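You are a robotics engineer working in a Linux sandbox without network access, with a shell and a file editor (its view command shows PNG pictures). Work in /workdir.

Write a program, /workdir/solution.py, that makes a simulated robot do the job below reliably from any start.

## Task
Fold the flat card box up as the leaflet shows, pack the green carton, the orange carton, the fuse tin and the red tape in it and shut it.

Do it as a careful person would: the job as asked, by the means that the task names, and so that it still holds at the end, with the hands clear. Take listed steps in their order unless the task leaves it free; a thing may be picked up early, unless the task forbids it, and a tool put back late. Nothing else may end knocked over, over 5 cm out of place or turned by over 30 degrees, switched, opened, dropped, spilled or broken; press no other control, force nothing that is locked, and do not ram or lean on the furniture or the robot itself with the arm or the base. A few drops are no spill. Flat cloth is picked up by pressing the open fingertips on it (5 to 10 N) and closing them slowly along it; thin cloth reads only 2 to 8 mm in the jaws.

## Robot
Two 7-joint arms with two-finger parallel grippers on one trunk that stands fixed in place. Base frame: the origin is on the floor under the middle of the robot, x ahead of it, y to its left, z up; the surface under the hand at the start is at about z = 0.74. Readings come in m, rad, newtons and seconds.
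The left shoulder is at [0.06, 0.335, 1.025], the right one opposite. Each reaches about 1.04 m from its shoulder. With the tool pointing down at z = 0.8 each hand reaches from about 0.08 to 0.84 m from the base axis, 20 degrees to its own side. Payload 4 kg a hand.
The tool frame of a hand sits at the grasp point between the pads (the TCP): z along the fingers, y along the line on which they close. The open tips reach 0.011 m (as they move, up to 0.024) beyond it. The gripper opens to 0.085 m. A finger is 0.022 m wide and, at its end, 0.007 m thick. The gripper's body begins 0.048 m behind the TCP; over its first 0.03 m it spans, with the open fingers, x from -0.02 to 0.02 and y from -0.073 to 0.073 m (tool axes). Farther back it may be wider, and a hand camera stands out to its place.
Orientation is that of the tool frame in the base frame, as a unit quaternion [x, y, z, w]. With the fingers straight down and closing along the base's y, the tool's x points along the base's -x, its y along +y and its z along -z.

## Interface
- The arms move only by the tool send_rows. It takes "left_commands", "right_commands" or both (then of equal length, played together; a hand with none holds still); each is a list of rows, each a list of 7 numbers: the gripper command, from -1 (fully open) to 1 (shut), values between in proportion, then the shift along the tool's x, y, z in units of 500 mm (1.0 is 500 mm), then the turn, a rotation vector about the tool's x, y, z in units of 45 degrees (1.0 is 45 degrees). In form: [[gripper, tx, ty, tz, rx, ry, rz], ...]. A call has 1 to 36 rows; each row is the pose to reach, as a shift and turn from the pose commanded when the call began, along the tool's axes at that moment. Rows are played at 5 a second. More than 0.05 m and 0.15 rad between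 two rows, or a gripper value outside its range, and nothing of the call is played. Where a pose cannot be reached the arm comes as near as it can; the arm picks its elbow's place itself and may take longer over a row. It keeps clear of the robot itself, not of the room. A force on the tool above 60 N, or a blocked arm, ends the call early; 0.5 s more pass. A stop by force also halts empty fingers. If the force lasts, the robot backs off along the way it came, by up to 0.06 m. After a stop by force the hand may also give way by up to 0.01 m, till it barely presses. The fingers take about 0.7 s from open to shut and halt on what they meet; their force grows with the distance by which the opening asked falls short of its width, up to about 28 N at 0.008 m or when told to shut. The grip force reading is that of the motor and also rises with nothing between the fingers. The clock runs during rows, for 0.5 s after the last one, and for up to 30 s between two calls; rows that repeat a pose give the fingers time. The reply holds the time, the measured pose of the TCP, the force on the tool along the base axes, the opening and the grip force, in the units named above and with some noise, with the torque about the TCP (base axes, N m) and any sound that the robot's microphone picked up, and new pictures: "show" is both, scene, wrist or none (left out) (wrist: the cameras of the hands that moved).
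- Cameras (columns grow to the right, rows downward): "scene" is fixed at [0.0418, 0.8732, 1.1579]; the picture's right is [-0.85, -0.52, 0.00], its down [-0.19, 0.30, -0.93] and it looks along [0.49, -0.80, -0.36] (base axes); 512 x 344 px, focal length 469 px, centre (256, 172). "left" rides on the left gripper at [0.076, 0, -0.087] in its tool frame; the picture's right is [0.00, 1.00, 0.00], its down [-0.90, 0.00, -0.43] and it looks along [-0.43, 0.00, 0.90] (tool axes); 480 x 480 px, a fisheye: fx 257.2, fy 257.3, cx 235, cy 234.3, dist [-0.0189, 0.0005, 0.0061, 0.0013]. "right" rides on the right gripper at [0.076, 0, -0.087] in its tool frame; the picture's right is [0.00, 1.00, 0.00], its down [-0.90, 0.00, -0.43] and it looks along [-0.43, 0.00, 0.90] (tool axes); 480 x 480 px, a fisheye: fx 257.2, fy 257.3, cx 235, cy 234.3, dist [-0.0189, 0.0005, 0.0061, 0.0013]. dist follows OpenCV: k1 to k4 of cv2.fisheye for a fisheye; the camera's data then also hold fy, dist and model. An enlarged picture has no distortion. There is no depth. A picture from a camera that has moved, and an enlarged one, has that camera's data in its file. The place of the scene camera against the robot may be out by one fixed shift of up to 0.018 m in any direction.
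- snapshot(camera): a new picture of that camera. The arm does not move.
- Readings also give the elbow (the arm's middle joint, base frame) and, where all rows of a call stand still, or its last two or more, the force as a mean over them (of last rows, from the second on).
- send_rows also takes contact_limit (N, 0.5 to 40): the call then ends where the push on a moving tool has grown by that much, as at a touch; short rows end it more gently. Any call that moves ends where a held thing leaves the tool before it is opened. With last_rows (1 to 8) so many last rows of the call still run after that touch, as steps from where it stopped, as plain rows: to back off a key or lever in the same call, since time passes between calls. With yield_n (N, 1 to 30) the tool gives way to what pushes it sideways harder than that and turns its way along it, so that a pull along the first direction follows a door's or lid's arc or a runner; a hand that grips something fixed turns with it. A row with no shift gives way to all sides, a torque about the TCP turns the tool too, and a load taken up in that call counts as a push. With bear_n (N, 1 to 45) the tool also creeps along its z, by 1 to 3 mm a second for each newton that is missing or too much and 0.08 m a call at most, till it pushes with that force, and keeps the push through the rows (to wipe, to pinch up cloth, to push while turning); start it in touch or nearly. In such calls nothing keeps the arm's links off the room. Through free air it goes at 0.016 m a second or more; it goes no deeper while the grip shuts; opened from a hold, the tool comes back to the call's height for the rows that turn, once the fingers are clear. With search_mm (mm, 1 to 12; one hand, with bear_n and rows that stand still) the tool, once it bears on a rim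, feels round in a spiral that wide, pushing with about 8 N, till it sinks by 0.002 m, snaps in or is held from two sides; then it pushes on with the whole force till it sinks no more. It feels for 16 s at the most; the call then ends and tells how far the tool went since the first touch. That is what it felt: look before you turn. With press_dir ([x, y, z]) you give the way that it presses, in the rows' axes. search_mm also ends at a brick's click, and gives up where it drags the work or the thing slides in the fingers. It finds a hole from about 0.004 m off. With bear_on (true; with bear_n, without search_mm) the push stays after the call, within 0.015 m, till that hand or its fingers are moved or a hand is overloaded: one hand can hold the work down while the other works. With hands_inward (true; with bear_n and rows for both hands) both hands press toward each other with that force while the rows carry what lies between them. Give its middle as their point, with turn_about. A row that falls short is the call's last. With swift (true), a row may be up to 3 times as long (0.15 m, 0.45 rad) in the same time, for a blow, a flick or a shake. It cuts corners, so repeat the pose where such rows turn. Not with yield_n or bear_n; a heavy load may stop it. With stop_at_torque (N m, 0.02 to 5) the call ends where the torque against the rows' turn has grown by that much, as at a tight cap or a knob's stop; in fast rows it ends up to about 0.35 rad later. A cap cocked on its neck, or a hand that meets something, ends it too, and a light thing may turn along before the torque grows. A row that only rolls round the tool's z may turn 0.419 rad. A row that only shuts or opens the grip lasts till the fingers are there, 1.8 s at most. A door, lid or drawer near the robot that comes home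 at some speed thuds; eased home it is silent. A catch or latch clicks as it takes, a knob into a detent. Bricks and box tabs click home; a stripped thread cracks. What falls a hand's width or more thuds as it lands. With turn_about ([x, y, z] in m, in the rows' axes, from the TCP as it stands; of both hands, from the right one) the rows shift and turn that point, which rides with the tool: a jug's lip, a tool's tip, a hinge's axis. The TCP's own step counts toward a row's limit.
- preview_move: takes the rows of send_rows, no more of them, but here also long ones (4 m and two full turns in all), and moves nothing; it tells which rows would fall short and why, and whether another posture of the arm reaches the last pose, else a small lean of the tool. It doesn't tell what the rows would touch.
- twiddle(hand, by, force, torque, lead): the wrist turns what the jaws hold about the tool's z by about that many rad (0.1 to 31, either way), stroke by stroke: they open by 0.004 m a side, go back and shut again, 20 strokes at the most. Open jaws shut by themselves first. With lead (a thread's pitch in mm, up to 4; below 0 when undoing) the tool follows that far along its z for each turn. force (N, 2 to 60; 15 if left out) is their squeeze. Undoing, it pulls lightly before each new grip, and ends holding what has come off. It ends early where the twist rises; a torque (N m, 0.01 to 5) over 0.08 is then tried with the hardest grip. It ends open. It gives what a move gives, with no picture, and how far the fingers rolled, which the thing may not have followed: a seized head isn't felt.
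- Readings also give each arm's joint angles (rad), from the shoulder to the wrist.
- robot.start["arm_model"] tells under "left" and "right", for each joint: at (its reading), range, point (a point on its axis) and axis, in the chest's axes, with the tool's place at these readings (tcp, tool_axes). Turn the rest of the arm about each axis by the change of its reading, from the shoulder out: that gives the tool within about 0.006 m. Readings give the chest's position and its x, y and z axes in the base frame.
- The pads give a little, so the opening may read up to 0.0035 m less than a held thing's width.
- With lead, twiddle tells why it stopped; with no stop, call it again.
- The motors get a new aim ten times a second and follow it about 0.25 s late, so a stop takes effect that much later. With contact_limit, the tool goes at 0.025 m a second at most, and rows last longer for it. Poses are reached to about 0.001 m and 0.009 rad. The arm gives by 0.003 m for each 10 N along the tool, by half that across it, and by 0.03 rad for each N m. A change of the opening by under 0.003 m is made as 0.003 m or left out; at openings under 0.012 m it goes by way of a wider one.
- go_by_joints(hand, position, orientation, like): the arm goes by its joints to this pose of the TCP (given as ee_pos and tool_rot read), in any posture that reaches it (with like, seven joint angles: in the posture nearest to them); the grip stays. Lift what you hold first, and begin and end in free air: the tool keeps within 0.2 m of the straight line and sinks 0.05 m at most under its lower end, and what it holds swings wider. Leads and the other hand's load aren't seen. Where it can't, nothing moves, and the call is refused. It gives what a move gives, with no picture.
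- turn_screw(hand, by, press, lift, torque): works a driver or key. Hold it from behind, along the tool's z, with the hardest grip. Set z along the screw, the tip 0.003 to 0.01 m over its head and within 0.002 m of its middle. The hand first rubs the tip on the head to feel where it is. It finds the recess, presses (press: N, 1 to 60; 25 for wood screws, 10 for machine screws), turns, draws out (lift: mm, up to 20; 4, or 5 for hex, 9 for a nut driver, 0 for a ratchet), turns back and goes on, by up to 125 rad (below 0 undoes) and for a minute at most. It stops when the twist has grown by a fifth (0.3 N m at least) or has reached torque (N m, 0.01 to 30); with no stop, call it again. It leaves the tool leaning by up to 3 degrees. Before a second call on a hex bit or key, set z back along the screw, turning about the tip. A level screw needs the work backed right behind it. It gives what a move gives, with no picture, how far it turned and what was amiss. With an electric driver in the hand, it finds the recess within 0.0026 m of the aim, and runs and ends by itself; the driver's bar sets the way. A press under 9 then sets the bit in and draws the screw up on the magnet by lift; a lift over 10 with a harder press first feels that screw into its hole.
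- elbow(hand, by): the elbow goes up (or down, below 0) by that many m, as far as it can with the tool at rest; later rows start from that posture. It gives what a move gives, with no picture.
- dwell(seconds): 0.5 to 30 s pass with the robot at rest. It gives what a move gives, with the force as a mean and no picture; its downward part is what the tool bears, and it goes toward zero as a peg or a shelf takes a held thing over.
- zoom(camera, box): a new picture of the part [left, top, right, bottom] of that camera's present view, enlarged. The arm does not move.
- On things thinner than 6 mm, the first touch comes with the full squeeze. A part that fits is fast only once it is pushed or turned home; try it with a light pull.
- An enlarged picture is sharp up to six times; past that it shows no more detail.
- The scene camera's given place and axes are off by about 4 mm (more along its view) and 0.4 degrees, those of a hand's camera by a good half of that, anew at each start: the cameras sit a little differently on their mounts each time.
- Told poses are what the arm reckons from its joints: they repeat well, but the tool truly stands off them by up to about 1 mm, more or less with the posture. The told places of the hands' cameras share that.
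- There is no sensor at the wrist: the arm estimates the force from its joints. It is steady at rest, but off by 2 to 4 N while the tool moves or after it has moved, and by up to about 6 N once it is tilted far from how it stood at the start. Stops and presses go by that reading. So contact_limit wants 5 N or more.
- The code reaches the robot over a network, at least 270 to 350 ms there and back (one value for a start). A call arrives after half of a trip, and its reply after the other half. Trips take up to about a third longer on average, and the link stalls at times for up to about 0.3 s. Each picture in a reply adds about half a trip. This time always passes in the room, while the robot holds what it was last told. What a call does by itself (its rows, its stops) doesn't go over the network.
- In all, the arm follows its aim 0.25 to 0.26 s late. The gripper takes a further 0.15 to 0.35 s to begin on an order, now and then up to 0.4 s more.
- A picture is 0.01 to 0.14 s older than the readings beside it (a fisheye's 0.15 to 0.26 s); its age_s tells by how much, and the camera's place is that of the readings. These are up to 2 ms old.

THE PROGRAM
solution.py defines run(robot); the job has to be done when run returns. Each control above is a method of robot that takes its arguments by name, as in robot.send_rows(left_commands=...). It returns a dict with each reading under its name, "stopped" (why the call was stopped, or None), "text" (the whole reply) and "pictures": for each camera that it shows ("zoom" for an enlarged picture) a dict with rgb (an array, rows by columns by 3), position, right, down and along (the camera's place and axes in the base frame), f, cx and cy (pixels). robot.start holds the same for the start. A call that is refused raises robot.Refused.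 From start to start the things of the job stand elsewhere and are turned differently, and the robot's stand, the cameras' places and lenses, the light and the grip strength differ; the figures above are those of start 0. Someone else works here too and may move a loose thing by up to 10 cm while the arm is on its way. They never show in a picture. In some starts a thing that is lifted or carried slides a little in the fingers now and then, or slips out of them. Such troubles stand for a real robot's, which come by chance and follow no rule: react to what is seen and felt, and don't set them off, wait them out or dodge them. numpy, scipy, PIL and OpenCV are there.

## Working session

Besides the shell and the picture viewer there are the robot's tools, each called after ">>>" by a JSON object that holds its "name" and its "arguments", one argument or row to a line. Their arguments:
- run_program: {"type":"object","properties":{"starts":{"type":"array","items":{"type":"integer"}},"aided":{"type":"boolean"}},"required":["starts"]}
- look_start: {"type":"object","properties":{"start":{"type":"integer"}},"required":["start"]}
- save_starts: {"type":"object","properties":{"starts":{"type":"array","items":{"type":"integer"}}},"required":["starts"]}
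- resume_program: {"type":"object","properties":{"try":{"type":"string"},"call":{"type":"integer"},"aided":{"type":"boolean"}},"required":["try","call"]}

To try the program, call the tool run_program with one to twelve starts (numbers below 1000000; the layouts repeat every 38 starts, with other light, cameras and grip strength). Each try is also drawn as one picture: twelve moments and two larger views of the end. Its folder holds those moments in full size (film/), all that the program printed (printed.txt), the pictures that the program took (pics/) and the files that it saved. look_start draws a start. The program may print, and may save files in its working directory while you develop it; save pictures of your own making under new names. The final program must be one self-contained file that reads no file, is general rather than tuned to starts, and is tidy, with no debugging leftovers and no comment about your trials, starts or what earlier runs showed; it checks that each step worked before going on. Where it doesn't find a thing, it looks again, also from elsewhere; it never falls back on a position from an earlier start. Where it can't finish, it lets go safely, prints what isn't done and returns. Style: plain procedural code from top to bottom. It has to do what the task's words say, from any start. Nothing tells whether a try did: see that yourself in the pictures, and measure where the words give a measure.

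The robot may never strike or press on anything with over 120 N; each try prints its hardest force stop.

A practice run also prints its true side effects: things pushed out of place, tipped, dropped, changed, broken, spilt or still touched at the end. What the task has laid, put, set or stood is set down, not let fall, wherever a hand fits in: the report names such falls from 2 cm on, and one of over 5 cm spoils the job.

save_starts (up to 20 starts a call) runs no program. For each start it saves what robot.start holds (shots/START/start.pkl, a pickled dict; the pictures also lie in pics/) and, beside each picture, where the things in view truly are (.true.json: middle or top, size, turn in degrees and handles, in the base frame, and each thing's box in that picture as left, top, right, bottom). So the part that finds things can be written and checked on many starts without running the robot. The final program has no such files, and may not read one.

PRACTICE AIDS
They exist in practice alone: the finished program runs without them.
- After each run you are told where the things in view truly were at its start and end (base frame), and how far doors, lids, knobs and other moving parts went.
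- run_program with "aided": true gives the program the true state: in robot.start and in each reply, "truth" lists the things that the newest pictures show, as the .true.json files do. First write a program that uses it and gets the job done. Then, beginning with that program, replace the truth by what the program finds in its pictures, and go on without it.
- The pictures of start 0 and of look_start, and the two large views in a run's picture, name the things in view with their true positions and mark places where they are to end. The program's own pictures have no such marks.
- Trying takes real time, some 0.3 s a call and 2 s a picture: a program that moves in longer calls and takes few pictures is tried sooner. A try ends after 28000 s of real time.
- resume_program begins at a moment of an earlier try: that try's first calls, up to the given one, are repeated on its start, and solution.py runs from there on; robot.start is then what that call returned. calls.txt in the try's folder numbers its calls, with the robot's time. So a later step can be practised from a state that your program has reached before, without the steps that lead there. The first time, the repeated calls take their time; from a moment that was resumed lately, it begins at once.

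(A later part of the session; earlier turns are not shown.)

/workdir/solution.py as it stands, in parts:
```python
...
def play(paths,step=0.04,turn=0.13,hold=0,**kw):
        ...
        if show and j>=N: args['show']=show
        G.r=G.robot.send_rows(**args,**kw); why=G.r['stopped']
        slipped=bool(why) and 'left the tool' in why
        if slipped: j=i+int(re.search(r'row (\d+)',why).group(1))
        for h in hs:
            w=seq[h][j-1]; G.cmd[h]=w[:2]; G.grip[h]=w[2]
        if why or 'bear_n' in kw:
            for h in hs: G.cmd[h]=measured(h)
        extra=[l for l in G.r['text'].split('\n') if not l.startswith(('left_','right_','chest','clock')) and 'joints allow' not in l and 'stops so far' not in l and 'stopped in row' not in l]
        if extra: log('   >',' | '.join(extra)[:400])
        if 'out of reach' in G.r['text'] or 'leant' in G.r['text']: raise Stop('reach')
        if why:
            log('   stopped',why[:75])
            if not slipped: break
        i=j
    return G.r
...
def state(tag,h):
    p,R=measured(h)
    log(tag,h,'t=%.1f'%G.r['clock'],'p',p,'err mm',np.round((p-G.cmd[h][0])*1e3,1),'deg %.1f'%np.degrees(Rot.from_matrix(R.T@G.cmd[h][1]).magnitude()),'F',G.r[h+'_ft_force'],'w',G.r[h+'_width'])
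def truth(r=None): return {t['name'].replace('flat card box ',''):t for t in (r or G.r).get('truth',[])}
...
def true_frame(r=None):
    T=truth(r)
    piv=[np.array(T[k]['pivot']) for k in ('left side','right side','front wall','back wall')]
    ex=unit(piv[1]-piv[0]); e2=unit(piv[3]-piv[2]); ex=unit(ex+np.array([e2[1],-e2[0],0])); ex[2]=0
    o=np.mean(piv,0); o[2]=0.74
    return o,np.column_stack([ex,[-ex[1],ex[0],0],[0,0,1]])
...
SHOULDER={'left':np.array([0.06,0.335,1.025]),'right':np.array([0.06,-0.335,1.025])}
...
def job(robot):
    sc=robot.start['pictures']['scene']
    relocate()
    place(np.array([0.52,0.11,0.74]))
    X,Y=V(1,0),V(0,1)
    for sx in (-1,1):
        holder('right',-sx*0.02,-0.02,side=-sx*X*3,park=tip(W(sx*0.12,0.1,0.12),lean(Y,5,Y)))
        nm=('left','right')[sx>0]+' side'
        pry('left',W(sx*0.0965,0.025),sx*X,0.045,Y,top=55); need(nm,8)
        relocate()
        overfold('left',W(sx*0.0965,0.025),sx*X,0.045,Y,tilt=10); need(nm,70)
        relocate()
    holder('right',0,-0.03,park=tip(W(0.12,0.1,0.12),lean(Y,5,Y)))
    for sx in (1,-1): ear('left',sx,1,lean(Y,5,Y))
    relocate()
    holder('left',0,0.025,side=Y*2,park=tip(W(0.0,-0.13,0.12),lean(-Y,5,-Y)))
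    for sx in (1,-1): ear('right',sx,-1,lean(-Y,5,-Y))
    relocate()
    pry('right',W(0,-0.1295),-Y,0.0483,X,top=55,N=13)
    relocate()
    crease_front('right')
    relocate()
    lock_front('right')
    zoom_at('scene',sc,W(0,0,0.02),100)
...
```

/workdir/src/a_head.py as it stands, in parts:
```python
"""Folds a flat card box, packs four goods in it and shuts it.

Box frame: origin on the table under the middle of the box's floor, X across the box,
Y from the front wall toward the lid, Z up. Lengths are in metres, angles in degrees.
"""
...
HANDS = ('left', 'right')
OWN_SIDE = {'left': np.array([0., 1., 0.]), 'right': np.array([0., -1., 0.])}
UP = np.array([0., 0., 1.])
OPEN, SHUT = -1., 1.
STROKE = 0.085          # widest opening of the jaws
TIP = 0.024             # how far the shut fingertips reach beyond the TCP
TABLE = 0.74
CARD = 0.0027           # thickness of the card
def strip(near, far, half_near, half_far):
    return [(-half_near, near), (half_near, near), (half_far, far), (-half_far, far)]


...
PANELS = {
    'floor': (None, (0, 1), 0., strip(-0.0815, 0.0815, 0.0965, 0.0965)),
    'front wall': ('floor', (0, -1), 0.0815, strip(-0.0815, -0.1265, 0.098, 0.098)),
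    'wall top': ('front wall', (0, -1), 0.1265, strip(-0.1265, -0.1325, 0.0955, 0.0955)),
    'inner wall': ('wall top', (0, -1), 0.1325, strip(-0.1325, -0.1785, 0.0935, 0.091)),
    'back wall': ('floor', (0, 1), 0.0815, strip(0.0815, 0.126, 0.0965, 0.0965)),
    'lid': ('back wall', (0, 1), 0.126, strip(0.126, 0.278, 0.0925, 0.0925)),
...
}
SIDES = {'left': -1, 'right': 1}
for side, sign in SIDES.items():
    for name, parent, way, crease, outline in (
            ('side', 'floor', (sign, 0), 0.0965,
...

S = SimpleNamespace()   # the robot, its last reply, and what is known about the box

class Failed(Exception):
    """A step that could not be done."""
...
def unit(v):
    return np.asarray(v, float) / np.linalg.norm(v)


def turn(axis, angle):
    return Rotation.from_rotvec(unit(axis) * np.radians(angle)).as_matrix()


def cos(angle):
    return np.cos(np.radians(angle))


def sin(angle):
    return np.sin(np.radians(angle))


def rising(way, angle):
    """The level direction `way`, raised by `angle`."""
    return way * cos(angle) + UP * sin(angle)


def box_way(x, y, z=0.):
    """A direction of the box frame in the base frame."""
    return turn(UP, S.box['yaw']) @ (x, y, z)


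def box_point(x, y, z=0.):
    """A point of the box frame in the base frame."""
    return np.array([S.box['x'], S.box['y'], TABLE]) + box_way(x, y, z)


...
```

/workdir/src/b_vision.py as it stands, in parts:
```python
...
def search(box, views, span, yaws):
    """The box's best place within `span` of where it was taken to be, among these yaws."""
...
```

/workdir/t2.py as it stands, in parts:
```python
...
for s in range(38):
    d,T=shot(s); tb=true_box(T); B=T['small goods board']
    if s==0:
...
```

```bash
cd /workdir; cat > src/d_motion.py <<'E'


# ---------------------------------------------------------------- motion

def measured(hand):
    return np.array(S.reply[hand + '_ee_pos']), Rotation.from_quat(S.reply[hand + '_tool_rot']).as_matrix()


def other(hand):
    return HANDS[hand == 'left']


def lean(toward, angle, camera_way):
    """Tool axes with the fingers down, the wrist leant toward a level direction and the camera on one side."""
    z = -rising(unit(toward), 90 - angle)
    x = unit(camera_way - z * (camera_way @ z))
    return np.column_stack([x, np.cross(z, x), z])


def jaw_way(axes, toward):
    """The line on which the jaws close, pointing roughly this way."""
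    return axes[:, 1] * np.sign(axes[:, 1] @ toward)


def pose(point, axes, opening=0., squeeze=False):
    """The hand's aim (TCP, axes, grip) that has the middle between the fingertips at a point."""
    beyond = np.sqrt(0.0575 ** 2 - (opening / 2 - 0.0055) ** 2) - 0.0332
    return point - axes[:, 2] * beyond, axes, 1. if squeeze else 1 - 2 * opening / STROKE


def shifted(aim, by):
    return (aim[0] + by, *aim[1:])


def within_reach(hand, points, axes):
    """These tool axes, leant toward the shoulder as far as it takes to reach the points."""
    for _ in range(25):
        spans = np.array(points) - axes[:, 2] * WRIST - SHOULDER[hand]
        longest = max(spans, key=np.linalg.norm)
        if np.linalg.norm(longest) < REACH:
            break
        axes = turn(np.cross(longest, UP), 1) @ axes
    return axes


def blend(a, b, share):
    swing = Rotation.from_matrix(a[1].T @ b[1]).as_rotvec()
    return a[0] + (b[0] - a[0]) * share, a[1] @ Rotation.from_rotvec(swing * share).as_matrix(), b[2]


def row_for(start, aim):
    swing = Rotation.from_matrix(start[1].T @ aim[1]).as_rotvec()
    return [float(v) for v in (aim[2], *(aim[0] - start[0]) @ start[1] / 0.5, *swing / (np.pi / 4))]


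def move_hands(paths, step=0.04, swing=0.13, rest=0, carrying=False, **options):
    """Moves hands through lists of aims of equal length. Tells whether a touch ended the move."""
    rows = [{hand: S.aim[hand] for hand in paths}]
    for aims in zip(*paths.values()):
        start, aims = rows[-1], dict(zip(paths, aims))
        count = max(max(np.linalg.norm(aim[0] - start[hand][0]) / step,
                        Rotation.from_matrix(start[hand][1].T @ aim[1]).magnitude() / swing)
                    for hand, aim in aims.items())
        rows += [{hand: blend(start[hand], aim, share) for hand, aim in aims.items()}
                 for share in np.linspace(0, 1, int(count) + 2)[1:]]
    rows = rows[1:] + rows[-1:] * rest
    while rows:
        commands = {hand + '_commands': [row_for(S.aim[hand], row[hand]) for row in rows[:36]] for hand in paths}
        S.reply = S.robot.send_rows(**commands, **options)
        stopped, text = S.reply['stopped'] or '', S.reply['text']
        at_row = re.search(r'row (\d+)', stopped)
        played = min(int(at_row.group(1)) if at_row else 36, len(rows))
        S.aim.update(rows[played - 1])
        rows, S.heard = rows[played:], S.heard + re.findall('click', text)
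        fell_short = 'out of reach' in text or 'leant' in text
        if stopped or fell_short or 'bear_n' in options:
            S.aim.update({hand: (*measured(hand), S.aim[hand][2]) for hand in paths})
        if fell_short:
            raise Failed('a pose is out of reach')
        if 'left the tool' in stopped:
            if carrying:
                raise Failed('the thing slipped out of the fingers')
        elif stopped:
            if 'contact_limit' in options:
                return True
            raise Failed(stopped)
    return False


def move(hand, *aims, **options):
    return move_hands({hand: aims}, **options)


def press(hand, newtons, rows, **options):
    """Presses straight down from where the hand is."""
    move(hand, S.aim[hand], rest=rows, bear_n=newtons, press_dir=list(-UP @ S.aim[hand][1]), **options)


def settle(hand):
    """In free air: takes the hand's measured pose as the one that its next rows start from."""
    S.aim[hand] = (*measured(hand), S.aim[hand][2])


def rise(hand, height, **options):
    gap = TABLE + height - S.aim[hand][0][2]
    if gap > 0.003:
        move(hand, shifted(S.aim[hand], UP * gap), rest=1, **options)
        settle(hand)


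def azimuth(axes):
    """Where the camera side of the tool points, counted through the range that the wrist can roll."""
    return (np.degrees(np.arctan2(axes[1, 0], axes[0, 0])) - 135) % 360 + 135


def travel(goals, height=0.13, **options):
    """Takes hands up, then across to above their goals, rolling the way that their wrists allow."""
    paths = {}
    for hand, (point, axes, grip) in goals.items():
        rise(hand, height, **options)
        roll = azimuth(axes) - azimuth(S.aim[hand][1])
        above = np.array([*point[:2], max(point[2], TABLE + height)])
        ways = [(blend(S.aim[hand], (above, turn(UP, -roll) @ axes, grip), share), share)
                for share in (0.25, 0.5, 0.75, 1)]
        paths[hand] = [(aim[0], turn(UP, roll * share) @ aim[1], grip) for aim, share in ways]
    move_hands(paths, rest=1, **options)
    for hand in goals:
        settle(hand)


def parked(hand):
    """Where a hand waits, out of the other's way."""
    y = S.box['y'] + OWN_SIDE[hand][1] * 0.33
    return pose(np.array([0.45, y, TABLE + 0.24]), lean(OWN_SIDE[hand], 5, OWN_SIDE[hand]), STROKE)
E
cat > src/e_fold.py <<'E'


# ---------------------------------------------------------------- folding

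def inspect(hand, panels=(), y=0., height=0.13):
    """Looks at the box from above with one hand's camera; the other hand goes out of the way."""
    side = OWN_SIDE[hand]
    above = pose(box_point(0, y, height + 0.03) - side * 0.035, lean(side, 0, side), STROKE)
    travel({other(hand): parked(other(hand)), hand: above}, height)
    look_at_box(hand, panels)


def hold_down(holder, x, y, against=(0, 0), height=0.13):
    """One hand presses the blank onto the table, braced against the push that the other will give."""
    worker, side = other(holder), OWN_SIDE[holder]
    axes = lean(side, 25, side)
    for _ in range(3):
        spot = box_point(x, y, CARD)
        waiting = pose(spot - side * 0.17 + UP * 0.13, lean(side, -5, -side), STROKE)
        travel({holder: pose(spot + UP * 0.11, axes), worker: waiting}, height)
        look_at_box(holder)
        if np.linalg.norm(box_point(x, y, CARD) - spot) < 0.01:
            break
    move(holder, pose(box_point(x, y, CARD + 0.006), axes))
    press(holder, 27, 7, bear_on=True)
    strain = (np.array(S.reply[holder + '_ft_force']) - 3 * box_way(*against)) * (1, 1, 0)
    S_aim = shifted(S.aim[holder], strain * 0.0006)
    move(holder, S_aim, rest=3, bear_n=27, bear_on=True, press_dir=list(-UP @ axes))


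def pry_up(hand, hinge, way, length, camera_way, attempt):
    """Bends a flat panel up by pushing on its edge with the pad of one open finger."""
    axes = lean(way, 5, camera_way)
    pad = jaw_way(axes, way) * STROKE / 2

    def at(out, up):
        return pose(hinge + way * out + UP * up - pad, axes, STROKE)

    def pad_place():
        point, now = measured(hand)
        return point + jaw_way(now, way) * STROKE / 2 + now[:, 2] * 0.011 - hinge

    travel({hand: at(length + 0.009, 0.08)})
    move(hand, at(length + 0.009, 0.006), rest=1)
    move(hand, at(length + 0.009, -0.003), step=0.002, contact_limit=6)
    table = np.clip(pad_place()[2] - 0.0005, -0.002, 0.0003)
    move(hand, at(length - 0.007, table), step=0.003, rest=3)
    bite = 0.0085 + 0.002 * attempt
    radius = pad_place() @ way - bite
    move(hand, *(at(radius * cos(a), table + (radius + 0.55 * bite) * sin(a)) for a in np.linspace(0, 55, 10)),
         step=0.004, rest=1)
    move(hand, at((length + 0.004) * cos(55), (length + 0.002) * sin(55)), at(length + 0.012, length * 0.9),
         step=0.006)
    move(hand, at(length + 0.012, 0.05), rest=1)


def fold_over(hand, hinge, way, length, camera_way, tilt, top, newtons):
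    """Gets the shut fingers under a raised panel and folds it past where it is to stay, as card springs back."""
    outside = hinge + way * (length + 0.012)
    axes = within_reach(hand, [outside + way * 0.007], lean(way, tilt, camera_way))
    back = jaw_way(axes, way)

    def at(point):
        return pose(point + back * 0.0065, axes)

    def on(angle):
        along, normal = rising(way, angle), rising(way, angle - 90)
        point = hinge + (UP + normal) * CARD / 2 + along * length
        point += 0.011 * (axes[:, 2] if normal @ axes[:, 2] > 0 else -along)
        point += normal * 0.013 * max(0, -back @ normal)
        return at(np.array([*point[:2], max(point[2], TABLE + 0.005)]))

    move(hand, at(outside + UP * 0.06), rest=3)
    move(hand, at(outside + UP * 0.005), rest=1)
    move(hand, *map(on, np.linspace(18, top, 18)), step=0.01)
    if newtons:
        press(hand, newtons, 20)
        S.aim[hand] = shifted(S.aim[hand], -UP * newtons * 0.0004)
    free = 0.55 * top - 8
    move(hand, *map(on, np.linspace(top, free, 6)), shifted(on(free), UP * 0.04), step=0.015)


def fold_panel(worker, name, along, tilt, top, newtons, attempt):
    """Folds up a panel that lies at the rim of the blank, working `along` its crease from the box's middle."""
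    _, (x, y), crease, outline = PANELS[name]
    length = max(np.dot(outline, (x, y))) - crease
    mine = OWN_SIDE[worker][1]
    if x:
        hold_down(other(worker), -0.02 * x, along - 0.045 * mine, (-x, 0))
        hinge, camera_way = box_point(x * crease, along), box_way(0, mine)
    else:
        hold_down(other(worker), 0, crease - 0.1, (0, -y))
        hinge, camera_way = box_point(along, y * crease), box_way(1, 0)
    if S.box[name] < 30:
        pry_up(worker, hinge, box_way(x, y), length, camera_way, attempt)
    fold_over(worker, hinge, box_way(x, y), length, camera_way, tilt, top, newtons)


def fold_side(side, attempt):
    """Leaflet step 2: a side wall up."""
    worker = 'left' if S.box['yaw'] < 8 else 'right'
    name, ears = side + ' side', [side + ' front ear', side + ' back ear']
    fold_panel(worker, name, 0.025 * OWN_SIDE[worker][1], 10, 155, 24 + 6 * attempt, attempt)
    S.box.update({name: 90, ears[0]: -40, ears[1]: -40})
    inspect(worker, [name, *ears])
    require(S.box[name] > 82, f'the {name} does not stand')


def slide_box(hand, grasp, camera_way, route):
    """Pinches a standing wall at a point of the box frame and slides the box through places (x, y, yaw)."""
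    def at(height, opening):
        return pose(box_point(*grasp, height), lean(box_way(*camera_way), 0, box_way(*camera_way)), opening)

    travel({hand: at(0.1, 0.04), other(hand): parked(other(hand))})
    look_at_box(hand)
    move(hand, at(0.07, 0.04), rest=1)
    require(not move(hand, at(0.018, 0.04), step=0.01, contact_limit=10), 'the fingers met the wall from above')
    move(hand, at(0.018, 0), rest=4)
    require(S.reply[hand + '_width'] > 0.0005, 'the fingers missed the wall')
    path, here = [], np.array([S.box[key] for key in ('x', 'y', 'yaw')])
    for place in route:
        for x, y, yaw in np.linspace(here, place, 2 + int(abs(place[2] - here[2]) / 5))[1:]:
            S.box.update(x=x, y=y, yaw=yaw)
            path.append(at(0.019, 0))
        here = place
    move(hand, *path, at(0.018, 0), step=0.015, swing=0.06, rest=1)
    move(hand, at(0.018, 0.04), rest=3)
    inspect(hand)


def is_at(x, y):
    return np.hypot(S.box['x'] - x, S.box['y'] - y) < 0.015 and abs(S.box['yaw']) < 5


def bring_by_side(side, attempt):
    """Slides the blank to where both hands reach all of it, its front wall toward the goods."""
    x, y = WORK_X, np.clip(S.board_edge + 0.215, 0.09, 0.15)
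    if not is_at(x, y):
        hand = 'left' if S.box['yaw'] < 8 else 'right'
        turning = min(S.box['x'] - 0.02, x), max(y, S.box['y'] - 0.04)
        slide_box(hand, (SIDES[side] * 0.0965, 0), (0, OWN_SIDE[hand][1]),
                  [(*turning, S.box['yaw']), (*turning, 0), (x, y, 0)])
    require(is_at(x, y), 'the blank is not where the hands can work on it')


def push_ear(hand, side, end, top):
    """Sweeps the shut fingers round a corner of the box, folding the ear there in."""
    x, y = SIDES[side], ENDS[end]
    first = S.box[f'{side} {end} ear'] - 30

    def spot(angle, axes):
        normal = box_way(x * cos(angle), y * sin(angle))
        clearance = abs(normal @ axes[:, 0]) * 0.011 + abs(normal @ axes[:, 1]) * 0.01 + CARD / 2
        return box_point(x * (0.0965 - 0.036 * sin(angle)), y * (0.0785 + 0.036 * cos(angle)), 0.011) + normal * clearance

    axes = lean(box_way(0, y), 5, box_way(0, y))
    axes = within_reach(hand, [spot(first, axes)], axes)
    travel({hand: pose(spot(first, axes), axes)}, 0.11)
    move(hand, pose(spot(first, axes), axes))
    move(hand, *(pose(spot(a, axes), axes) for a in np.linspace(first, top, 20)), step=0.012, rest=1)
    move(hand, *(pose(spot(a, axes), axes) for a in np.linspace(top, 70, 6)),
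         pose(spot(70, axes) + UP * 0.06, axes), step=0.02)


def fold_ears(end, attempt):
    """Leaflet step 3: the two ears at one end in."""
    worker, top, enough = ('left', 174, 87) if end == 'back' else ('right', 162, 78)
    todo = [side for side in ('right', 'left') if S.box[f'{side} {end} ear'] < enough]
    hold_down(other(worker), 0, -0.028 * ENDS[end])
    for side in todo:
        push_ear(worker, side, end, top + 6 * attempt)
        S.box[f'{side} {end} ear'] = 88
    ears = [f'{side} {end} ear' for side in SIDES]
    inspect(worker, ears)
    require(min(S.box[ear] for ear in ears) >= enough, f'the {end} ears are not in')


def crease_front(attempt):
    """Rolls the inner wall over with the shut fingers, so that it keeps a bend at the top of the front wall."""
    out, across = box_way(0, -1), box_way(1, 0)
    hinge = box_point(0, -0.0815)

    def at(point, tilt):
        axes = lean(out, tilt, across)
        return pose(np.array([*point[:2], max(point[2], TABLE + 0.006)]) + jaw_way(axes, out) * 0.0065, axes)

    def on(wall, roll, radius):
        return (hinge + UP * CARD / 2 + rising(out, wall) * 0.045 + rising(out, wall + max(roll - 20, 0)) * 0.006
                + rising(out, wall + roll) * radius + rising(out, wall + roll - 90) * CARD / 2)

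    pry_up('right', box_point(0, -0.1295), out, 0.0483, across, attempt)
    move('right', at(hinge + out * 0.11 + UP * 0.06, 20), rest=3)
    move('right', at(hinge + out * 0.11, 20), rest=1)
    move('right', *(at(on(8 * t, 15 + 70 * t, 0.044) - rising(out, 70) * 0.009, 20) for t in np.linspace(0, 1, 8)),
         step=0.01)
    probe('lift')
    move('right', at(on(4, 88, 0.029), 20), step=0.005)
    move('right', *(at(on(4 + 44 * t, 88 + 14 * t, 0.029), 20 - 10 * t) for t in np.linspace(0, 1, 7)), step=0.008)
    probe('mid')
    move('right', *(at(on(48 - 10 * t, 102 + 33 * t, 0.029), 10 - 5 * t) for t in np.linspace(0, 1, 5)),
         step=0.008, rest=1)
    probe('roll')
    move('right', at(on(38, 110, 0.029), 10), at(on(25, 70, 0.033), 20), at(hinge + out * 0.075 + UP * 0.06, 20),
         step=0.012)
    probe('back')


def jaws_at(inward, height, tilt, opening, squeeze=False):
    """The right hand astride the front wall, with the tip of its outer pad at this place from the wall's crease."""
    axes = lean(box_way(0, -1), tilt, box_way(1, 0))
    point = box_point(0, inward - 0.0815, height) + jaw_way(axes, box_way(0, 1)) * opening / 2
    return pose(point, axes, opening, squeeze)


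def roll_front():
    """Raises the front wall with one finger while the other folds the inner wall down into the slots."""
    def astride(height, tilt, opening, squeeze=False):
        return jaws_at(-CARD / 2 - max(0, (0.047 - height) * np.tan(np.radians(-tilt))), height, tilt, opening, squeeze)

    def following(angle, sink=0.):
        inward = 0.006 + 0.036 * sin(angle) + CARD / 2 * (1 + cos(angle))
        inner = 0.0463 - 0.036 * cos(angle) + CARD / 2 * sin(angle)
        outer = min(0.036, inner)
        return jaws_at(-CARD / 2, outer - sink, np.degrees(np.arctan2(inner - outer, inward)),
                       np.hypot(inward, inner - outer))

    rise('right', 0.12)
    move('right', jaws_at(-0.075, 0.1, 25, STROKE), rest=3)
    settle('right')
    move('right', jaws_at(-0.065, 0.008, 25, STROKE), rest=1)
    move('right', *(jaws_at(-0.036 * cos(a), max(0.008, 0.036 * sin(a)), 25 + a / 3.6, STROKE)
                    for a in np.linspace(10, 90, 9)), step=0.008, rest=1)
    probe('up')
    move('right', *(jaws_at(0, 0.036, 50, opening) for opening in np.linspace(STROKE, 0.044, 5)), rest=2)
    move('right', *map(following, np.linspace(125, 90, 6)))
    move('right', *(following(a, (90 - a) / 7000) for a in np.linspace(90, 55, 8)), rest=1)
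    probe('d4')
    move('right', *(astride(0.022 - 0.014 * t, -7 * t, 0.038 - 0.008 * t) for t in np.linspace(0, 1, 8)), rest=1)
    probe('d5')
    move('right', astride(0.014, -7, 0.027, True), rest=4)
    probe('d6')
    for tilt, opening in ((0, 0.009), (-6, 0.011), (-14, 0.015)):
        move('right', astride(0.014, tilt, opening, True), swing=0.03, rest=2)
        probe('tilt%d' % tilt)
    move('right', astride(0.014, 0, 0.009, True), swing=0.05)
    move('right', (*S.aim['right'][:2], 0.3), rest=4)


def seat_front():
    """Presses the top of the rolled front wall down, which drives the tabs home."""
    axes = lean(box_way(0, -1), 0, box_way(1, 0))
    rise('right', 0.11)
    move('right', pose(box_point(0, -0.0765, 0.08), axes), rest=3)
    move('right', pose(box_point(0, -0.0765, 0.054), axes))
    press('right', 22, 10)


def lock_front(attempt):
    """Leaflet steps 4 and 5: the front wall up, rolled over the ears, and its tabs into the slots."""
    hold_down('left', 0, 0.025, (0, 0.7))
    if S.box['wall top'] < 40:
        crease_front(attempt)
    S.heard = []
    roll_front()
    if S.heard:
        seat_front()
    S.box.update({'front wall': 90, 'wall top': 90, 'inner wall': 90, 'left front ear': 90, 'right front ear': 90})
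    inspect('right', ['front wall', 'wall top', 'inner wall'])
    require(abs(S.box['front wall'] - 90) < 8 and S.box['wall top'] + S.box['inner wall'] > 170,
            'the tabs of the front wall are not in their slots')


def bring_by_front(attempt):
    """Slides the box nearer to the goods, which makes room for the work on its lid."""
    x, y = WORK_X, max(S.board_edge + 0.135, 0.04)
    if not is_at(x, y):
        slide_box('right', (0, -0.0785), (1, 0), [(x, y, 0)])
    require(is_at(x, y), 'the box is not where the hands can work on it')


def fold_wing(side, attempt):
    """Leaflet step 7: a wing of the lid in."""
    name = side + ' lid wing'
    fold_panel('left', name, 0.215, 10, 160, 15 + 6 * attempt, attempt)
    S.box[name] = 98
    inspect('left', [name], 0.2)
    require(S.box[name] > 88, f'the {name} is not folded in')


def fold_flap(attempt):
    """Leaflet step 7: the lid's flap, creased only lightly so that its spring will hold the lid shut."""
    fold_panel('left', 'lid flap', 0, 20, 97, 0, attempt)
    S.box['lid flap'] = 48
    inspect('left', ['lid flap'], 0.2)
    require(S.box['lid flap'] > 35, 'the lid flap is not folded')


def behind_lid(wall, lid, tilt, depth):
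    """The left fingertips on the outside of the lid, `depth` from its front crease."""
    back = box_way(0, 1)
    axes, normal = lean(back, tilt, back), rising(back, wall + lid - 90)
    point = (box_point(0, 0.0815, CARD / 2) + rising(back, wall) * 0.0445 + rising(back, wall + lid) * 0.152
             - rising(back, max(wall + lid, 90 - tilt)) * depth)
    point += normal * (CARD / 2 + 0.022 * max(0, -axes[:, 0] @ normal))
    return pose(point + axes[:, 0] * 0.011, axes)


def get_behind_lid(wall):
    under = behind_lid(wall, 0, 45, 0.025)
    outside = shifted(under, box_way(0, 0.05))
    travel({'left': outside}, 0.2)
    move('left', outside, under)


def raise_back(attempt):
    """Leaflet step 6: the back wall up. The lid is lifted by a wing, so that the fingers get under it."""
    hold_down('right', 0, -0.03)
    across, back, hinge = box_way(1, 0), box_way(0, 1), box_point(0, 0.0815, CARD / 2)

    def on_wing(angle, opening, clear=0.):
        slant, swing = turn(back, S.box['left lid wing'] - 90), turn(across, angle)
        axes = slant @ lean(back, 25, back)
        point = back * 0.14 - across * 0.0925 + slant @ UP * 0.014 - axes[:, 2] * clear
        return pose(hinge + swing @ point, swing @ axes, opening)

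    if S.box['back wall'] < 12:
        travel({'left': on_wing(0, 0.035, 0.06)})
        move('left', on_wing(0, 0.035, 0.05), on_wing(0, 0.035))
        move('left', on_wing(0, 0), rest=4)
        move('left', *(on_wing(a, 0) for a in (*np.linspace(0, 50, 10), 40, 30, 22)), step=0.015)
        move('left', on_wing(22, 0.035), rest=3)
        move('left', on_wing(22, 0.035, 0.06))
        probe('lifted')
    get_behind_lid(12)
    move('left', *(behind_lid(a, 0, 45, 0.045 - (a - 20) / 3500) for a in np.linspace(20, 93, 22)), step=0.012, rest=1)
    probe('raised')
    move('left', *(behind_lid(a, 0, 45, 0.025) for a in np.linspace(90, 30, 8)), step=0.03)
    move('left', shifted(S.aim['left'], back * 0.05))
    S.box['back wall'] = 34
    inspect('right', ['back wall', 'lid'], 0.05, 0.2)
    require(S.box['back wall'] > 24, 'the back wall is not creased')
E
cat > src/f_pack.py <<'E'


# ---------------------------------------------------------------- packing

def pack(name, attempt):
    """Takes one of the goods from where it lies and sets it down at its place in the box."""
    size, place = GOODS[name]['size'], GOODS[name]['place']
    carton = 'carton' in name
    good = find_good(name)
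    roll = (good['yaw'] - 225) % 180 + 225 if carton else 270
    axes = lean(OWN_SIDE['right'], 0, np.array([cos(roll), sin(roll), 0]))
    width = size[1]
    foot = good['foot']
    travel({'right': pose(foot + UP * 0.08, axes, width + 0.02)}, 0.11)
    move('right', pose(foot + UP * 0.04, axes, width + 0.02), rest=1)
    settle('right')
    grasp = pose(foot + UP * 0.004, axes, width - 0.0025)
    move('right', (*grasp[:2], S.aim['right'][2]), step=0.01, contact_limit=8)
    move('right', grasp, rest=5)
    probe('grip')
    axes = lean(OWN_SIDE['right'], 0, box_way(1, 0) if carton else box_way(0, -1))
    spot = box_point(*place, CARD + 0.004)
    travel({'right': pose(spot, axes, width - 0.0025)}, 0.1, carrying=True, step=0.03, swing=0.1)
    move('right', pose(spot + UP * 0.012, axes, width - 0.0025), step=0.015, carrying=True, rest=1)
    move('right', pose(spot - UP * 0.002, axes, width - 0.0025), step=0.003, contact_limit=6)
    probe('down')
    move('right', (*S.aim['right'][:2], 1 - 2 * (width + 0.01) / STROKE), rest=4)
    rise('right', 0.11)


# ---------------------------------------------------------------- shutting

def on_flap(gape, flap, push):
    """The right fingertips on the outside of the flap of a lid that is `gape` degrees from shut."""
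    back = box_way(0, 1)
    axes = lean(-back, 25, box_way(1, 0))
    point = (box_point(0, 0.0815, 0.0459) + rising(back, 180 - gape) * 0.152 + rising(back, 180 - gape + flap) * 0.023
             + rising(back, 90 - gape + flap) * (CARD / 2 - push))
    return pose(point - jaw_way(axes, back) * 0.0065, axes)


def shut_lid(attempt):
    """Leaflet step 8: the left hand swings the lid over, the right tucks the flap in and pushes the lid down."""
    across, back = box_way(1, 0), box_way(0, 1)

    def pushing(wall, lid):
        return behind_lid(wall, lid, 45 - lid / 9, 0.075 - 0.015 * (wall - 35) / 55 - 0.012 * lid / 90)

    stop = pose(box_point(0, -0.089, 0.02), lean(-back, 35, across))
    travel({'right': shifted(stop, -back * 0.01)})
    move('right', shifted(stop, -back * 0.01), stop)
    get_behind_lid(S.box['back wall'] - 10)
    move('left', *(pushing(a, 0) for a in np.linspace(35, 90, 10)), step=0.025)
    probe('up')
    move('left', *(pushing(90, a) for a in np.linspace(0, 55, 10)), step=0.012)
    probe('lid55')
    move('right', shifted(stop, UP * 0.02 - back * 0.02), shifted(stop, UP * 0.04 - back * 0.06),
         shifted(stop, UP * 0.1 - back * 0.06))
    move('left', *(pushing(90, a) for a in (55, 62, 68)), step=0.012, rest=1)
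    probe('lid68')
    move('right', on_flap(22, 50, -0.03), on_flap(22, 50, 0), on_flap(21, 56, 0.001), step=0.015, rest=1)
    backing = pose(box_point(0, 0.093, 0.034), lean(back, 25, back))
    move('left', shifted(S.aim['left'], UP * 0.03 + back * 0.02), shifted(backing, back * 0.03 + UP * 0.06),
         shifted(backing, back * 0.03))
    move('left', backing, step=0.01)
    probe('backed')
    move('right', *(on_flap(21 - 2 * t, 56 + 47 * t, 0.001 + 0.007 * t) for t in np.linspace(0, 1, 8)), step=0.006, rest=1)
    probe('fold')
    move('right', *(on_flap(gape, 103, 0.008) for gape in np.linspace(19, 11, 6)), step=0.006, rest=1)
    probe('tuck')
    move('right', on_flap(11, 103, -0.012), step=0.006)
    probe('free')
    shut = pose(box_point(0, -0.055, 0.0495), lean(-back, 10, across))
    move('right', shifted(shut, UP * 0.05 - back * 0.035), shifted(shut, UP * 0.045))
    move('right', shut, step=0.008, rest=2)
    probe('down')
    move('left', shifted(backing, back * 0.03))
    S.box.update({'back wall': 88, 'lid': 92, 'lid flap': 90})
    inspect('right', ['back wall', 'lid'])
    require(S.box['back wall'] + S.box['lid'] > 175, 'the lid does not stay shut')
E
cat > src/g_run.py <<'E'


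# ---------------------------------------------------------------- the job

def require(condition, trouble):
    if not condition:
        raise Failed(trouble)


def do(step, *what):
    """Does a step. Where it fails, lets go, looks at the box afresh and tries again."""
    for attempt in range(3):
        try:
            return step(*what, attempt)
        except Failed as trouble:
            last = trouble
            recover()
    raise last


def recover():
    for hand in HANDS:
        rise(hand, 0.2)


def run(robot):
    S.robot, S.reply, S.heard = robot, robot.start, []
    S.aim = {hand: (*measured(hand), -1.) for hand in HANDS}
    S.mount_error = {hand: np.zeros(6) for hand in HANDS}
    survey()
    first, second = ('left', 'right') if box_point(-0.15, 0)[0] > 0.3 else ('right', 'left')
    do(fold_side, first)
    do(bring_by_side, first)
    do(fold_side, second)
    do(fold_ears, 'back')
    do(fold_ears, 'front')
    do(lock_front)
    do(bring_by_front)
    for side in SIDES:
        do(fold_wing, side)
    do(fold_flap)
    do(raise_back)
    for name in GOODS:
        do(pack, name)
    do(shut_lid)
E
python3 - <<'E'
import re
s=open('/workdir/src/a_head.py').read()
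s=s.replace('''OPEN, SHUT = -1., 1.
STROKE = 0.085          # widest opening of the jaws
TIP = 0.024             # how far the shut fingertips reach beyond the TCP
''','''SHOULDER = {hand: np.array([0.06, 0., 1.025]) + 0.335 * side for hand, side in OWN_SIDE.items()}
WRIST = 0.334           # from the shut fingertips to the middle of the wrist
REACH = 0.7             # from the shoulder to the middle of the wrist, at the most
STROKE = 0.085          # widest opening of the jaws
WORK_X = 0.52           # how far ahead of the robot the box is folded
''').replace('''SIDES = {'left': -1, 'right': 1}
''','''SIDES = {'left': -1, 'right': 1}
ENDS = {'front': -1, 'back': 1}
''').replace('''S = SimpleNamespace()''','''GOODS = {
    'green carton': {'size': (0.066, 0.038, 0.028), 'place': (-0.041, -0.027)},
    'orange carton': {'size': (0.06, 0.04, 0.024), 'place': (0.041, -0.027)},
    'fuse tin': {'size': (0.045, 0.045, 0.02), 'place': (-0.038, 0.033)},
    'red tape': {'size': (0.052, 0.052, 0.019), 'place': (0.036, 0.033)},
}

S = SimpleNamespace()''')
open('/workdir/src/a_head.py','w').write(s)
E
cat > dev_truth.py <<'E'


# ======== development only
import pickle
D=SimpleNamespace(T={},n=0,probe=True,tag='')
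def log(*a):
    open('log.txt','a').write(' '.join(str(np.round(x,4)) if isinstance(x,(np.ndarray,float)) else str(x) for x in a)+'\n')
def absorb(r):
    now={t['name'].replace('flat card box ',''):t for t in r.get('truth',[])}; D.T.update(now); D.now=now
def true_box():
    T=D.now; b=D.T['flat card box']; x,y=b['centre'][:2]; yaw=b['yaw']
    if all(k in T for k in ('left side','right side','front wall','back wall')):
        p=[np.array(T[k]['pivot']) for k in ('left side','right side','front wall','back wall')]
        x,y=np.mean(p+[b['centre']],0)[:2]; e=unit(p[1]-p[0]); f=unit(p[3]-p[2]); yaw=np.degrees(np.arctan2(e[1]-f[0],e[0]+f[1]))
    return dict(x=x,y=y,yaw=yaw,**{k:D.T[k]['now'] if k in D.T else 0 for k in PANELS if k!='floor'})
def short(k): return ''.join(w[0] for w in k.split()).upper() if ' ' in k else k
def show(tag):
    b=true_box(); old=getattr(D,'shown',{}); D.shown=b
    log(tag,'t%.0f'%S.reply['clock'],'(%.3f,%.3f,%.1f)'%(b['x'],b['y'],b['yaw']),'tilt%d'%D.T['flat card box']['tilt'] if D.T['flat card box']['tilt'] else '',
        ' '.join('%s=%.0f'%(short(k),b[k]) for k in PANELS if k!='floor' and abs(b[k]-old.get(k,0))>1.5))
def probe(tag):
    if not D.probe: return
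    r=S.robot.snapshot(camera='scene'); absorb(r); h=D.last
    show('   .%s F%s w%.1f'%(tag,np.round(S.reply[h+'_ft_force']).astype(int),S.reply[h+'_width']*1e3))
def grab(hand,tag,panels=()):
    r=S.robot.snapshot(camera=hand); absorb(r); pic=r['pictures'][hand]; D.n+=1
    pickle.dump(dict(hand=hand,pic=pic,truth=true_box(),T=D.T,seen=list(D.now),prior=dict(getattr(S,'box',{})),panels=panels,tag=tag),open('look%03d.pkl'%D.n,'wb'))
    return pic
def look_at_box(hand,panels=()):
    grab(hand,D.tag,panels); S.box=true_box()
    if panels: show('  look%d'%D.n)
def survey():
    absorb(S.robot.start); S.box=true_box(); show('start')
    S.board_edge=-0.065
    if 'small goods board' in D.T:
        B=D.T['small goods board']; S.board_edge=B['centre'][1]+abs(sin(B['yaw']))*.085+abs(cos(B['yaw']))*.12
    for hand in HANDS:
        for roll,height in ((200,.2),(290,.12),(370,.2),(440,.12))[::1 if hand=='left' else -1]:
            way=np.array([cos(roll),sin(roll),0])
            travel({hand:pose(box_point(0,0.04,height)*(0,1,1)+(np.clip(S.box['x'],.42,.56),0,0)-way*.03,lean(way,0,way),STROKE),other(hand):parked(other(hand))},.1)
            grab(hand,'cal')
def find_good(name):
    g=D.T[name]
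    travel({'right':pose(np.array([*g['centre'][:2],TABLE+.16])+(0,.03,0),lean(OWN_SIDE['right'],0,OWN_SIDE['right']),STROKE)})
    grab('right','good'); g=D.T[name]
    return dict(foot=np.array([*g['centre'][:2],g['foot_top_z'][0]]),yaw=g['yaw'])
_mh=move_hands
def move_hands(paths,**k):
    D.last=list(paths)[0]
    try: return _mh(paths,**k)
    finally:
        extra=[l for l in S.reply['text'].split('\n') if not l.startswith(('left_','right_','chest','clock')) and 'joints allow' not in l and 'stops so far' not in l and 'changed by as much' not in l and l.strip()]
        if extra: log('     >',' | '.join(extra)[:200])
def do(step,*what):
    for attempt in range(D.tries):
        D.tag=step.__name__; log(step.__name__,*what,attempt or '')
        try: return step(*what,attempt)
        except Failed as trouble:
            log('  FAILED',trouble); last=trouble
            if attempt<D.tries-1: recover()
    raise last
D.tries=2
_run=run
def run(robot):
    try: _run(robot)
    except Failed as e: log('GAVE UP',e)
E
cat > mk.sh <<'E'
#!/bin/bash
cd /workdir; cat src/*.py "$@" > solution.py; python3 -m py_compile solution.py && wc -l solution.py
E
chmod +x mk.sh; ./mk.sh dev_truth.py
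```

```text
976 solution.py
```

>>> {"name": "run_program", "arguments": {
  "starts": [0],
  "aided": true
}}

```text
start 0: the program ran to its end; ended at 3 s after 1 calls; force stops 0; side effects: none; picture: runs/033_start0/film.png
truly, at the start (base frame, m): flat card box middle [0.536, 0.192, 0.741], turned -12.0 degrees; green carton middle [0.474, -0.293, 0.765], turned -124.0 degrees; flat card box inside top [0.537, 0.194, 0.743], turned -12.0 degrees; orange carton middle [0.404, -0.246, 0.763], turned -124.0 degrees; fuse tin middle [0.539, -0.196, 0.761], turned 146.0 degrees; red tape middle [0.469, -0.149, 0.76], turned 146.0 degrees; small goods board middle [0.473, -0.218, 0.745], turned 146.0 degrees; flat card box left front ear middle [0.398, 0.112, 0.741], turned to -0.0 degrees (shut 90.0, open 0.0); flat card box front wall middle [0.515, 0.09, 0.741], turned to -0.0 degrees (shut 90.0, open 0.0); flat card box wall top middle [0.51, 0.065, 0.741], turned to -0.0 degrees (shut 90.0, open 0.0); flat card box left side middle [0.42, 0.217, 0.741], turned to 0.0 degrees (shut 90.0, open 0.0); flat card box inner wall middle [0.504, 0.04, 0.741], turned to 0.0 degrees (shut 90.0, open 0.0); flat card box left back ear middle [0.441, 0.318, 0.741], turned to 0.0 degrees (shut 90.0, open 0.0); flat card box right front ear middle [0.631, 0.063, 0.741], turned to -0.0 degrees (shut 90.0, open 0.0); flat card box back wall middle [0.558, 0.294, 0.741], turned to -0.0 degrees (shut 90.0, open 0.0); flat card box right side middle [0.653, 0.168, 0.741], turned to 0.0 degrees (shut 90.0, open 0.0)
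truly, at the end (base frame, m): flat card box middle [0.536, 0.192, 0.741], turned -12.0 degrees; green carton middle [0.474, -0.293, 0.765], turned -124.0 degrees; flat card box inside top [0.537, 0.194, 0.743], turned -12.0 degrees; orange carton middle [0.404, -0.246, 0.763], turned -124.0 degrees; fuse tin middle [0.539, -0.196, 0.761], turned 146.0 degrees; red tape middle [0.469, -0.149, 0.76], turned 146.0 degrees; small goods board middle [0.473, -0.218, 0.745], turned 146.0 degrees; flat card box left side middle [0.42, 0.217, 0.741], turned to 0.0 degrees (shut 90.0, open 0.0); flat card box front wall middle [0.515, 0.09, 0.741], turned to -0.0 degrees (shut 90.0, open 0.0); flat card box wall top middle [0.51, 0.065, 0.741], turned to -0.0 degrees (shut 90.0, open 0.0); flat card box left front ear middle [0.398, 0.112, 0.741], turned to -0.0 degrees (shut 90.0, open 0.0); flat card box back wall middle [0.558, 0.294, 0.741], turned to -0.0 degrees (shut 90.0, open 0.0); flat card box inner wall middle [0.504, 0.04, 0.741], turned to 0.0 degrees (shut 90.0, open 0.0); flat card box left back ear middle [0.441, 0.318, 0.741], turned to 0.0 degrees (shut 90.0, open 0.0); flat card box right side middle [0.653, 0.168, 0.741], turned to 0.0 degrees (shut 90.0, open 0.0); flat card box right front ear middle [0.631, 0.063, 0.741], turned to -0.0 degrees (shut 90.0, open 0.0)
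truly, parts that move: flat card box left front ear turns from 90 (shut) to 0 (open) degrees: -0 at the start, -0 to -0 on the way, -0 at the end; flat card box front wall turns from 90 (shut) to 0 (open) degrees: -0 at the start, -0 to -0 on the way, -0 at the end; flat card box wall top turns from 90 (shut) to 0 (open) degrees: -0 at the start, -0 to -0 on the way, -0 at the end; flat card box left side turns from 90 (shut) to 0 (open) degrees: 0 at the start, 0 to 0 on the way, 0 at the end; flat card box inner wall turns from 90 (shut) to 0 (open) degrees: 0 at the start, 0 to 0 on the way, 0 at the end; flat card box left back ear turns from 90 (shut) to 0 (open) degrees: 0 at the start, 0 to 0 on the way, 0 at the end; flat card box right front ear turns from 90 (shut) to 0 (open) degrees: -0 at the start, -0 to -0 on the way, -0 at the end; flat card box back wall turns from 90 (shut) to 0 (open) degrees: -0 at the start, -0 to -0 on the way, -0 at the end
```

```bash
cd /workdir; cat runs/033_start0/log.txt; cat runs/033_start0/printed.txt; grep -h "leant\|out of reach" runs/0[0-3]*/log.txt | cut -c1-300 | sort | uniq | head -4
```

```text
start t0 (0.536,0.192,-11.7)  
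     > the right upper arm leant on something, up to 66 N | hardest press of base, trunk or arm so far: 65 N | stopped in row 9 (right hand): the arm was blocked (upper arm on something outside); the command
GAVE UP a pose is out of reach
     > the right upper arm leant on something, up to 66 N | hardest press of base, trunk or arm so far: 65 N | stopped in row 9 (right hand): the arm was blocked (upper arm on something outside); the command
   > left hand out of reach, approached as far as the arm can: row 19 (row 19: the arm would meet the other arm; short by 0.006 m and 0.0 rad)
   > left hand out of reach, approached as far as the arm can: row 3 (row 3: the arm would meet the other arm; short by 0.01 m and 0.0 rad)
   > left hand out of reach, approached as far as the arm can: row 5 (row 5: the arm would meet the other arm; short by 0.004 m and 0.122 rad)
```

View /workdir/runs/033_start0/film.png

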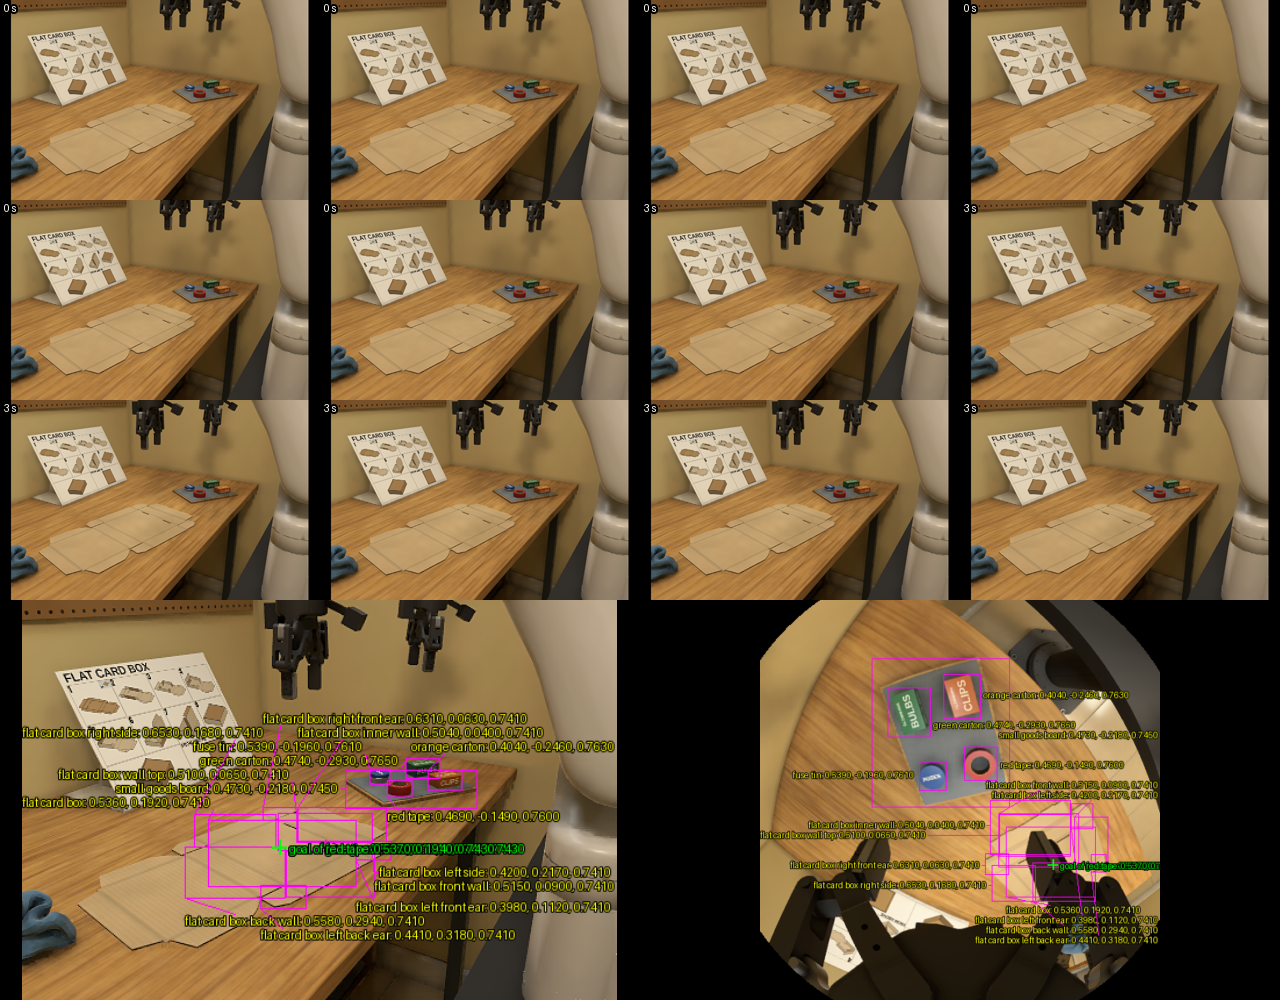

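```bash
cd /workdir; python3 - <<'E'
import pickle,numpy as np
d=pickle.load(open('shots/0/start.pkl','rb'))
for h in ('left','right'):
    m=d['arm_model'][h]
    print(h,m.keys() if hasattr(m,'keys') else len(m))
    for j in (m['joints'] if 'joints' in m else []): print(j)
    print({k:v for k,v in m.items() if k!='joints'})
for s in range(0,38,3):
    d=pickle.load(open(f'shots/{s}/start.pkl','rb')); print(s,d['left_ee_pos'],d['right_ee_pos'],d['right_elbow'],d['chest position'])
E
grep -l "leant" runs/*/log.txt
```

```text
left dict_keys(['at', 'range', 'point', 'axis', 'slides', 'tcp', 'tool_axes'])
{'at': [-0.01414, 0.38519, -0.75049, 1.40935, 0.25918, 1.4467, 2.41117], 'range': [[-3.05433, 3.05433], [-2.19911, 2.19911], [-3.05433, 3.05433], [0.03491, 2.53073], [-3.05433, 3.05433], [-2.04204, 2.04204], [-3.05433, 3.05433]], 'point': [[0.06, 0.33, -0.1284], [0.0599, 0.3354, 0.0], [0.1389, 0.3429, 0.195], [0.214, 0.3393, 0.3916], [0.364, 0.1964, 0.3677], [0.4421, 0.1261, 0.3547], [0.442, 0.1255, 0.1873]], 'axis': [[0.0, 0.0, -1.0], [-0.0141, 0.9999, 0.0], [0.3758, 0.0053, 0.9267], [0.6216, 0.7402, -0.2563], [0.7388, -0.6628, -0.1224], [0.6676, 0.7445, -0.0019], [-0.0003, -0.0023, -1.0]], 'slides': [False, False, False, False, False, False, False], 'tcp': [0.4419, 0.1252, 0.0452], 'tool_axes': [[-1.0, 0.0006, 0.0003], [0.0006, 1.0, -0.0023], [-0.0003, -0.0023, -1.0]]}
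right dict_keys(['at', 'range', 'point', 'axis', 'slides', 'tcp', 'tool_axes'])
{'at': [-0.39951, 0.35744, -0.72833, 1.60553, 0.24662, 1.27287, 2.77106], 'range': [[-3.05433, 3.05433], [-2.19911, 2.19911], [-3.05433, 3.05433], [0.03491, 2.53073], [-3.05433, 3.05433], [-2.04204, 2.04204], [-3.05433, 3.05433]], 'point': [[0.06, -0.33, -0.1284], [0.0579, -0.335, 0.0], [0.1232, -0.3695, 0.1971], [0.1892, -0.3922, 0.3957], [0.3732, -0.3142, 0.336], [0.4675, -0.2774, 0.3049], [0.4675, -0.2773, 0.1375]], 'axis': [[0.0, 0.0, 1.0], [0.389, 0.9212, 0.0], [-0.3223, 0.1361, -0.9368], [-0.2842, 0.9301, 0.2329], [-0.8913, -0.3458, 0.2934], [-0.3618, 0.9322, -0.0006], [-0.0004, 0.0005, 1.0]], 'slides': [False, False, False, False, False, False, False], 'tcp': [0.4676, -0.2774, -0.0046], 'tool_axes': [[-1.0, 0.0003, -0.0004], [0.0003, 1.0, -0.0005], [0.0004, -0.0005, -1.0]]}
0 [0.4418, 0.1256, 1.0699] [0.4679, -0.2771, 1.0201] [0.1891, -0.3921, 1.42] [0.0001, 0.0001, 1.025]
3 [0.5183, 0.1633, 1.024] [0.5079, -0.3449, 1.0787] [0.2169, -0.2249, 1.401] [-0.0001, 0.0, 1.0247]
6 [0.449, 0.0988, 1.0571] [0.5398, -0.3195, 0.992] [0.252, -0.2191, 1.3821] [0.0001, 0.0001, 1.0248]
9 [0.3756, 0.0187, 1.0208] [0.4716, -0.3993, 1.0477] [0.2101, -0.232, 1.406] [-0.0001, -0.0001, 1.0248]
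12 [0.4491, 0.0982, 1.079] [0.4588, -0.3983, 1.0324] [0.19, -0.254, 1.418] [0.0001, 0.0001, 1.0249]
15 [0.5349, 0.0939, 1.0203] [0.502, -0.3753, 0.995] [0.2309, -0.248, 1.401] [0.0, -0.0002, 1.0247]
18 [0.5343, 0.1002, 1.007] [0.4761, -0.2627, 1.0063] [0.22, -0.422, 1.403] [-0.0001, -0.0, 1.0249]
21 [0.3756, -0.0229, 1.0394] [0.5174, -0.4778, 1.0389] [0.273, -0.2829, 1.385] [0.0001, -0.0, 1.0249]
24 [0.4546, 0.0684, 1.0377] [0.5312, -0.3337, 0.9743] [0.253, -0.2259, 1.384] [0.0, -0.0, 1.025]
27 [0.5108, 0.185, 0.9912] [0.5272, -0.3987, 0.9868] [0.292, -0.197, 1.35] [0.0, -0.0001, 1.025]
30 [0.456, 0.0595, 0.9928] [0.4942, -0.3866, 1.0148] [0.2619, -0.1769, 1.3611] [-0.0002, -0.0, 1.0247]
33 [0.4533, 0.078, 1.0704] [0.4817, -0.2515, 1.0322] [0.2209, -0.416, 1.4041] [-0.0003, -0.0, 1.0248]
36 [0.5397, 0.0585, 1.0818] [0.4283, -0.4577, 0.9967] [0.195, -0.2812, 1.421] [0.0001, -0.0001, 1.0247]
runs/023_start8/log.txt
runs/033_start0/log.txt
```

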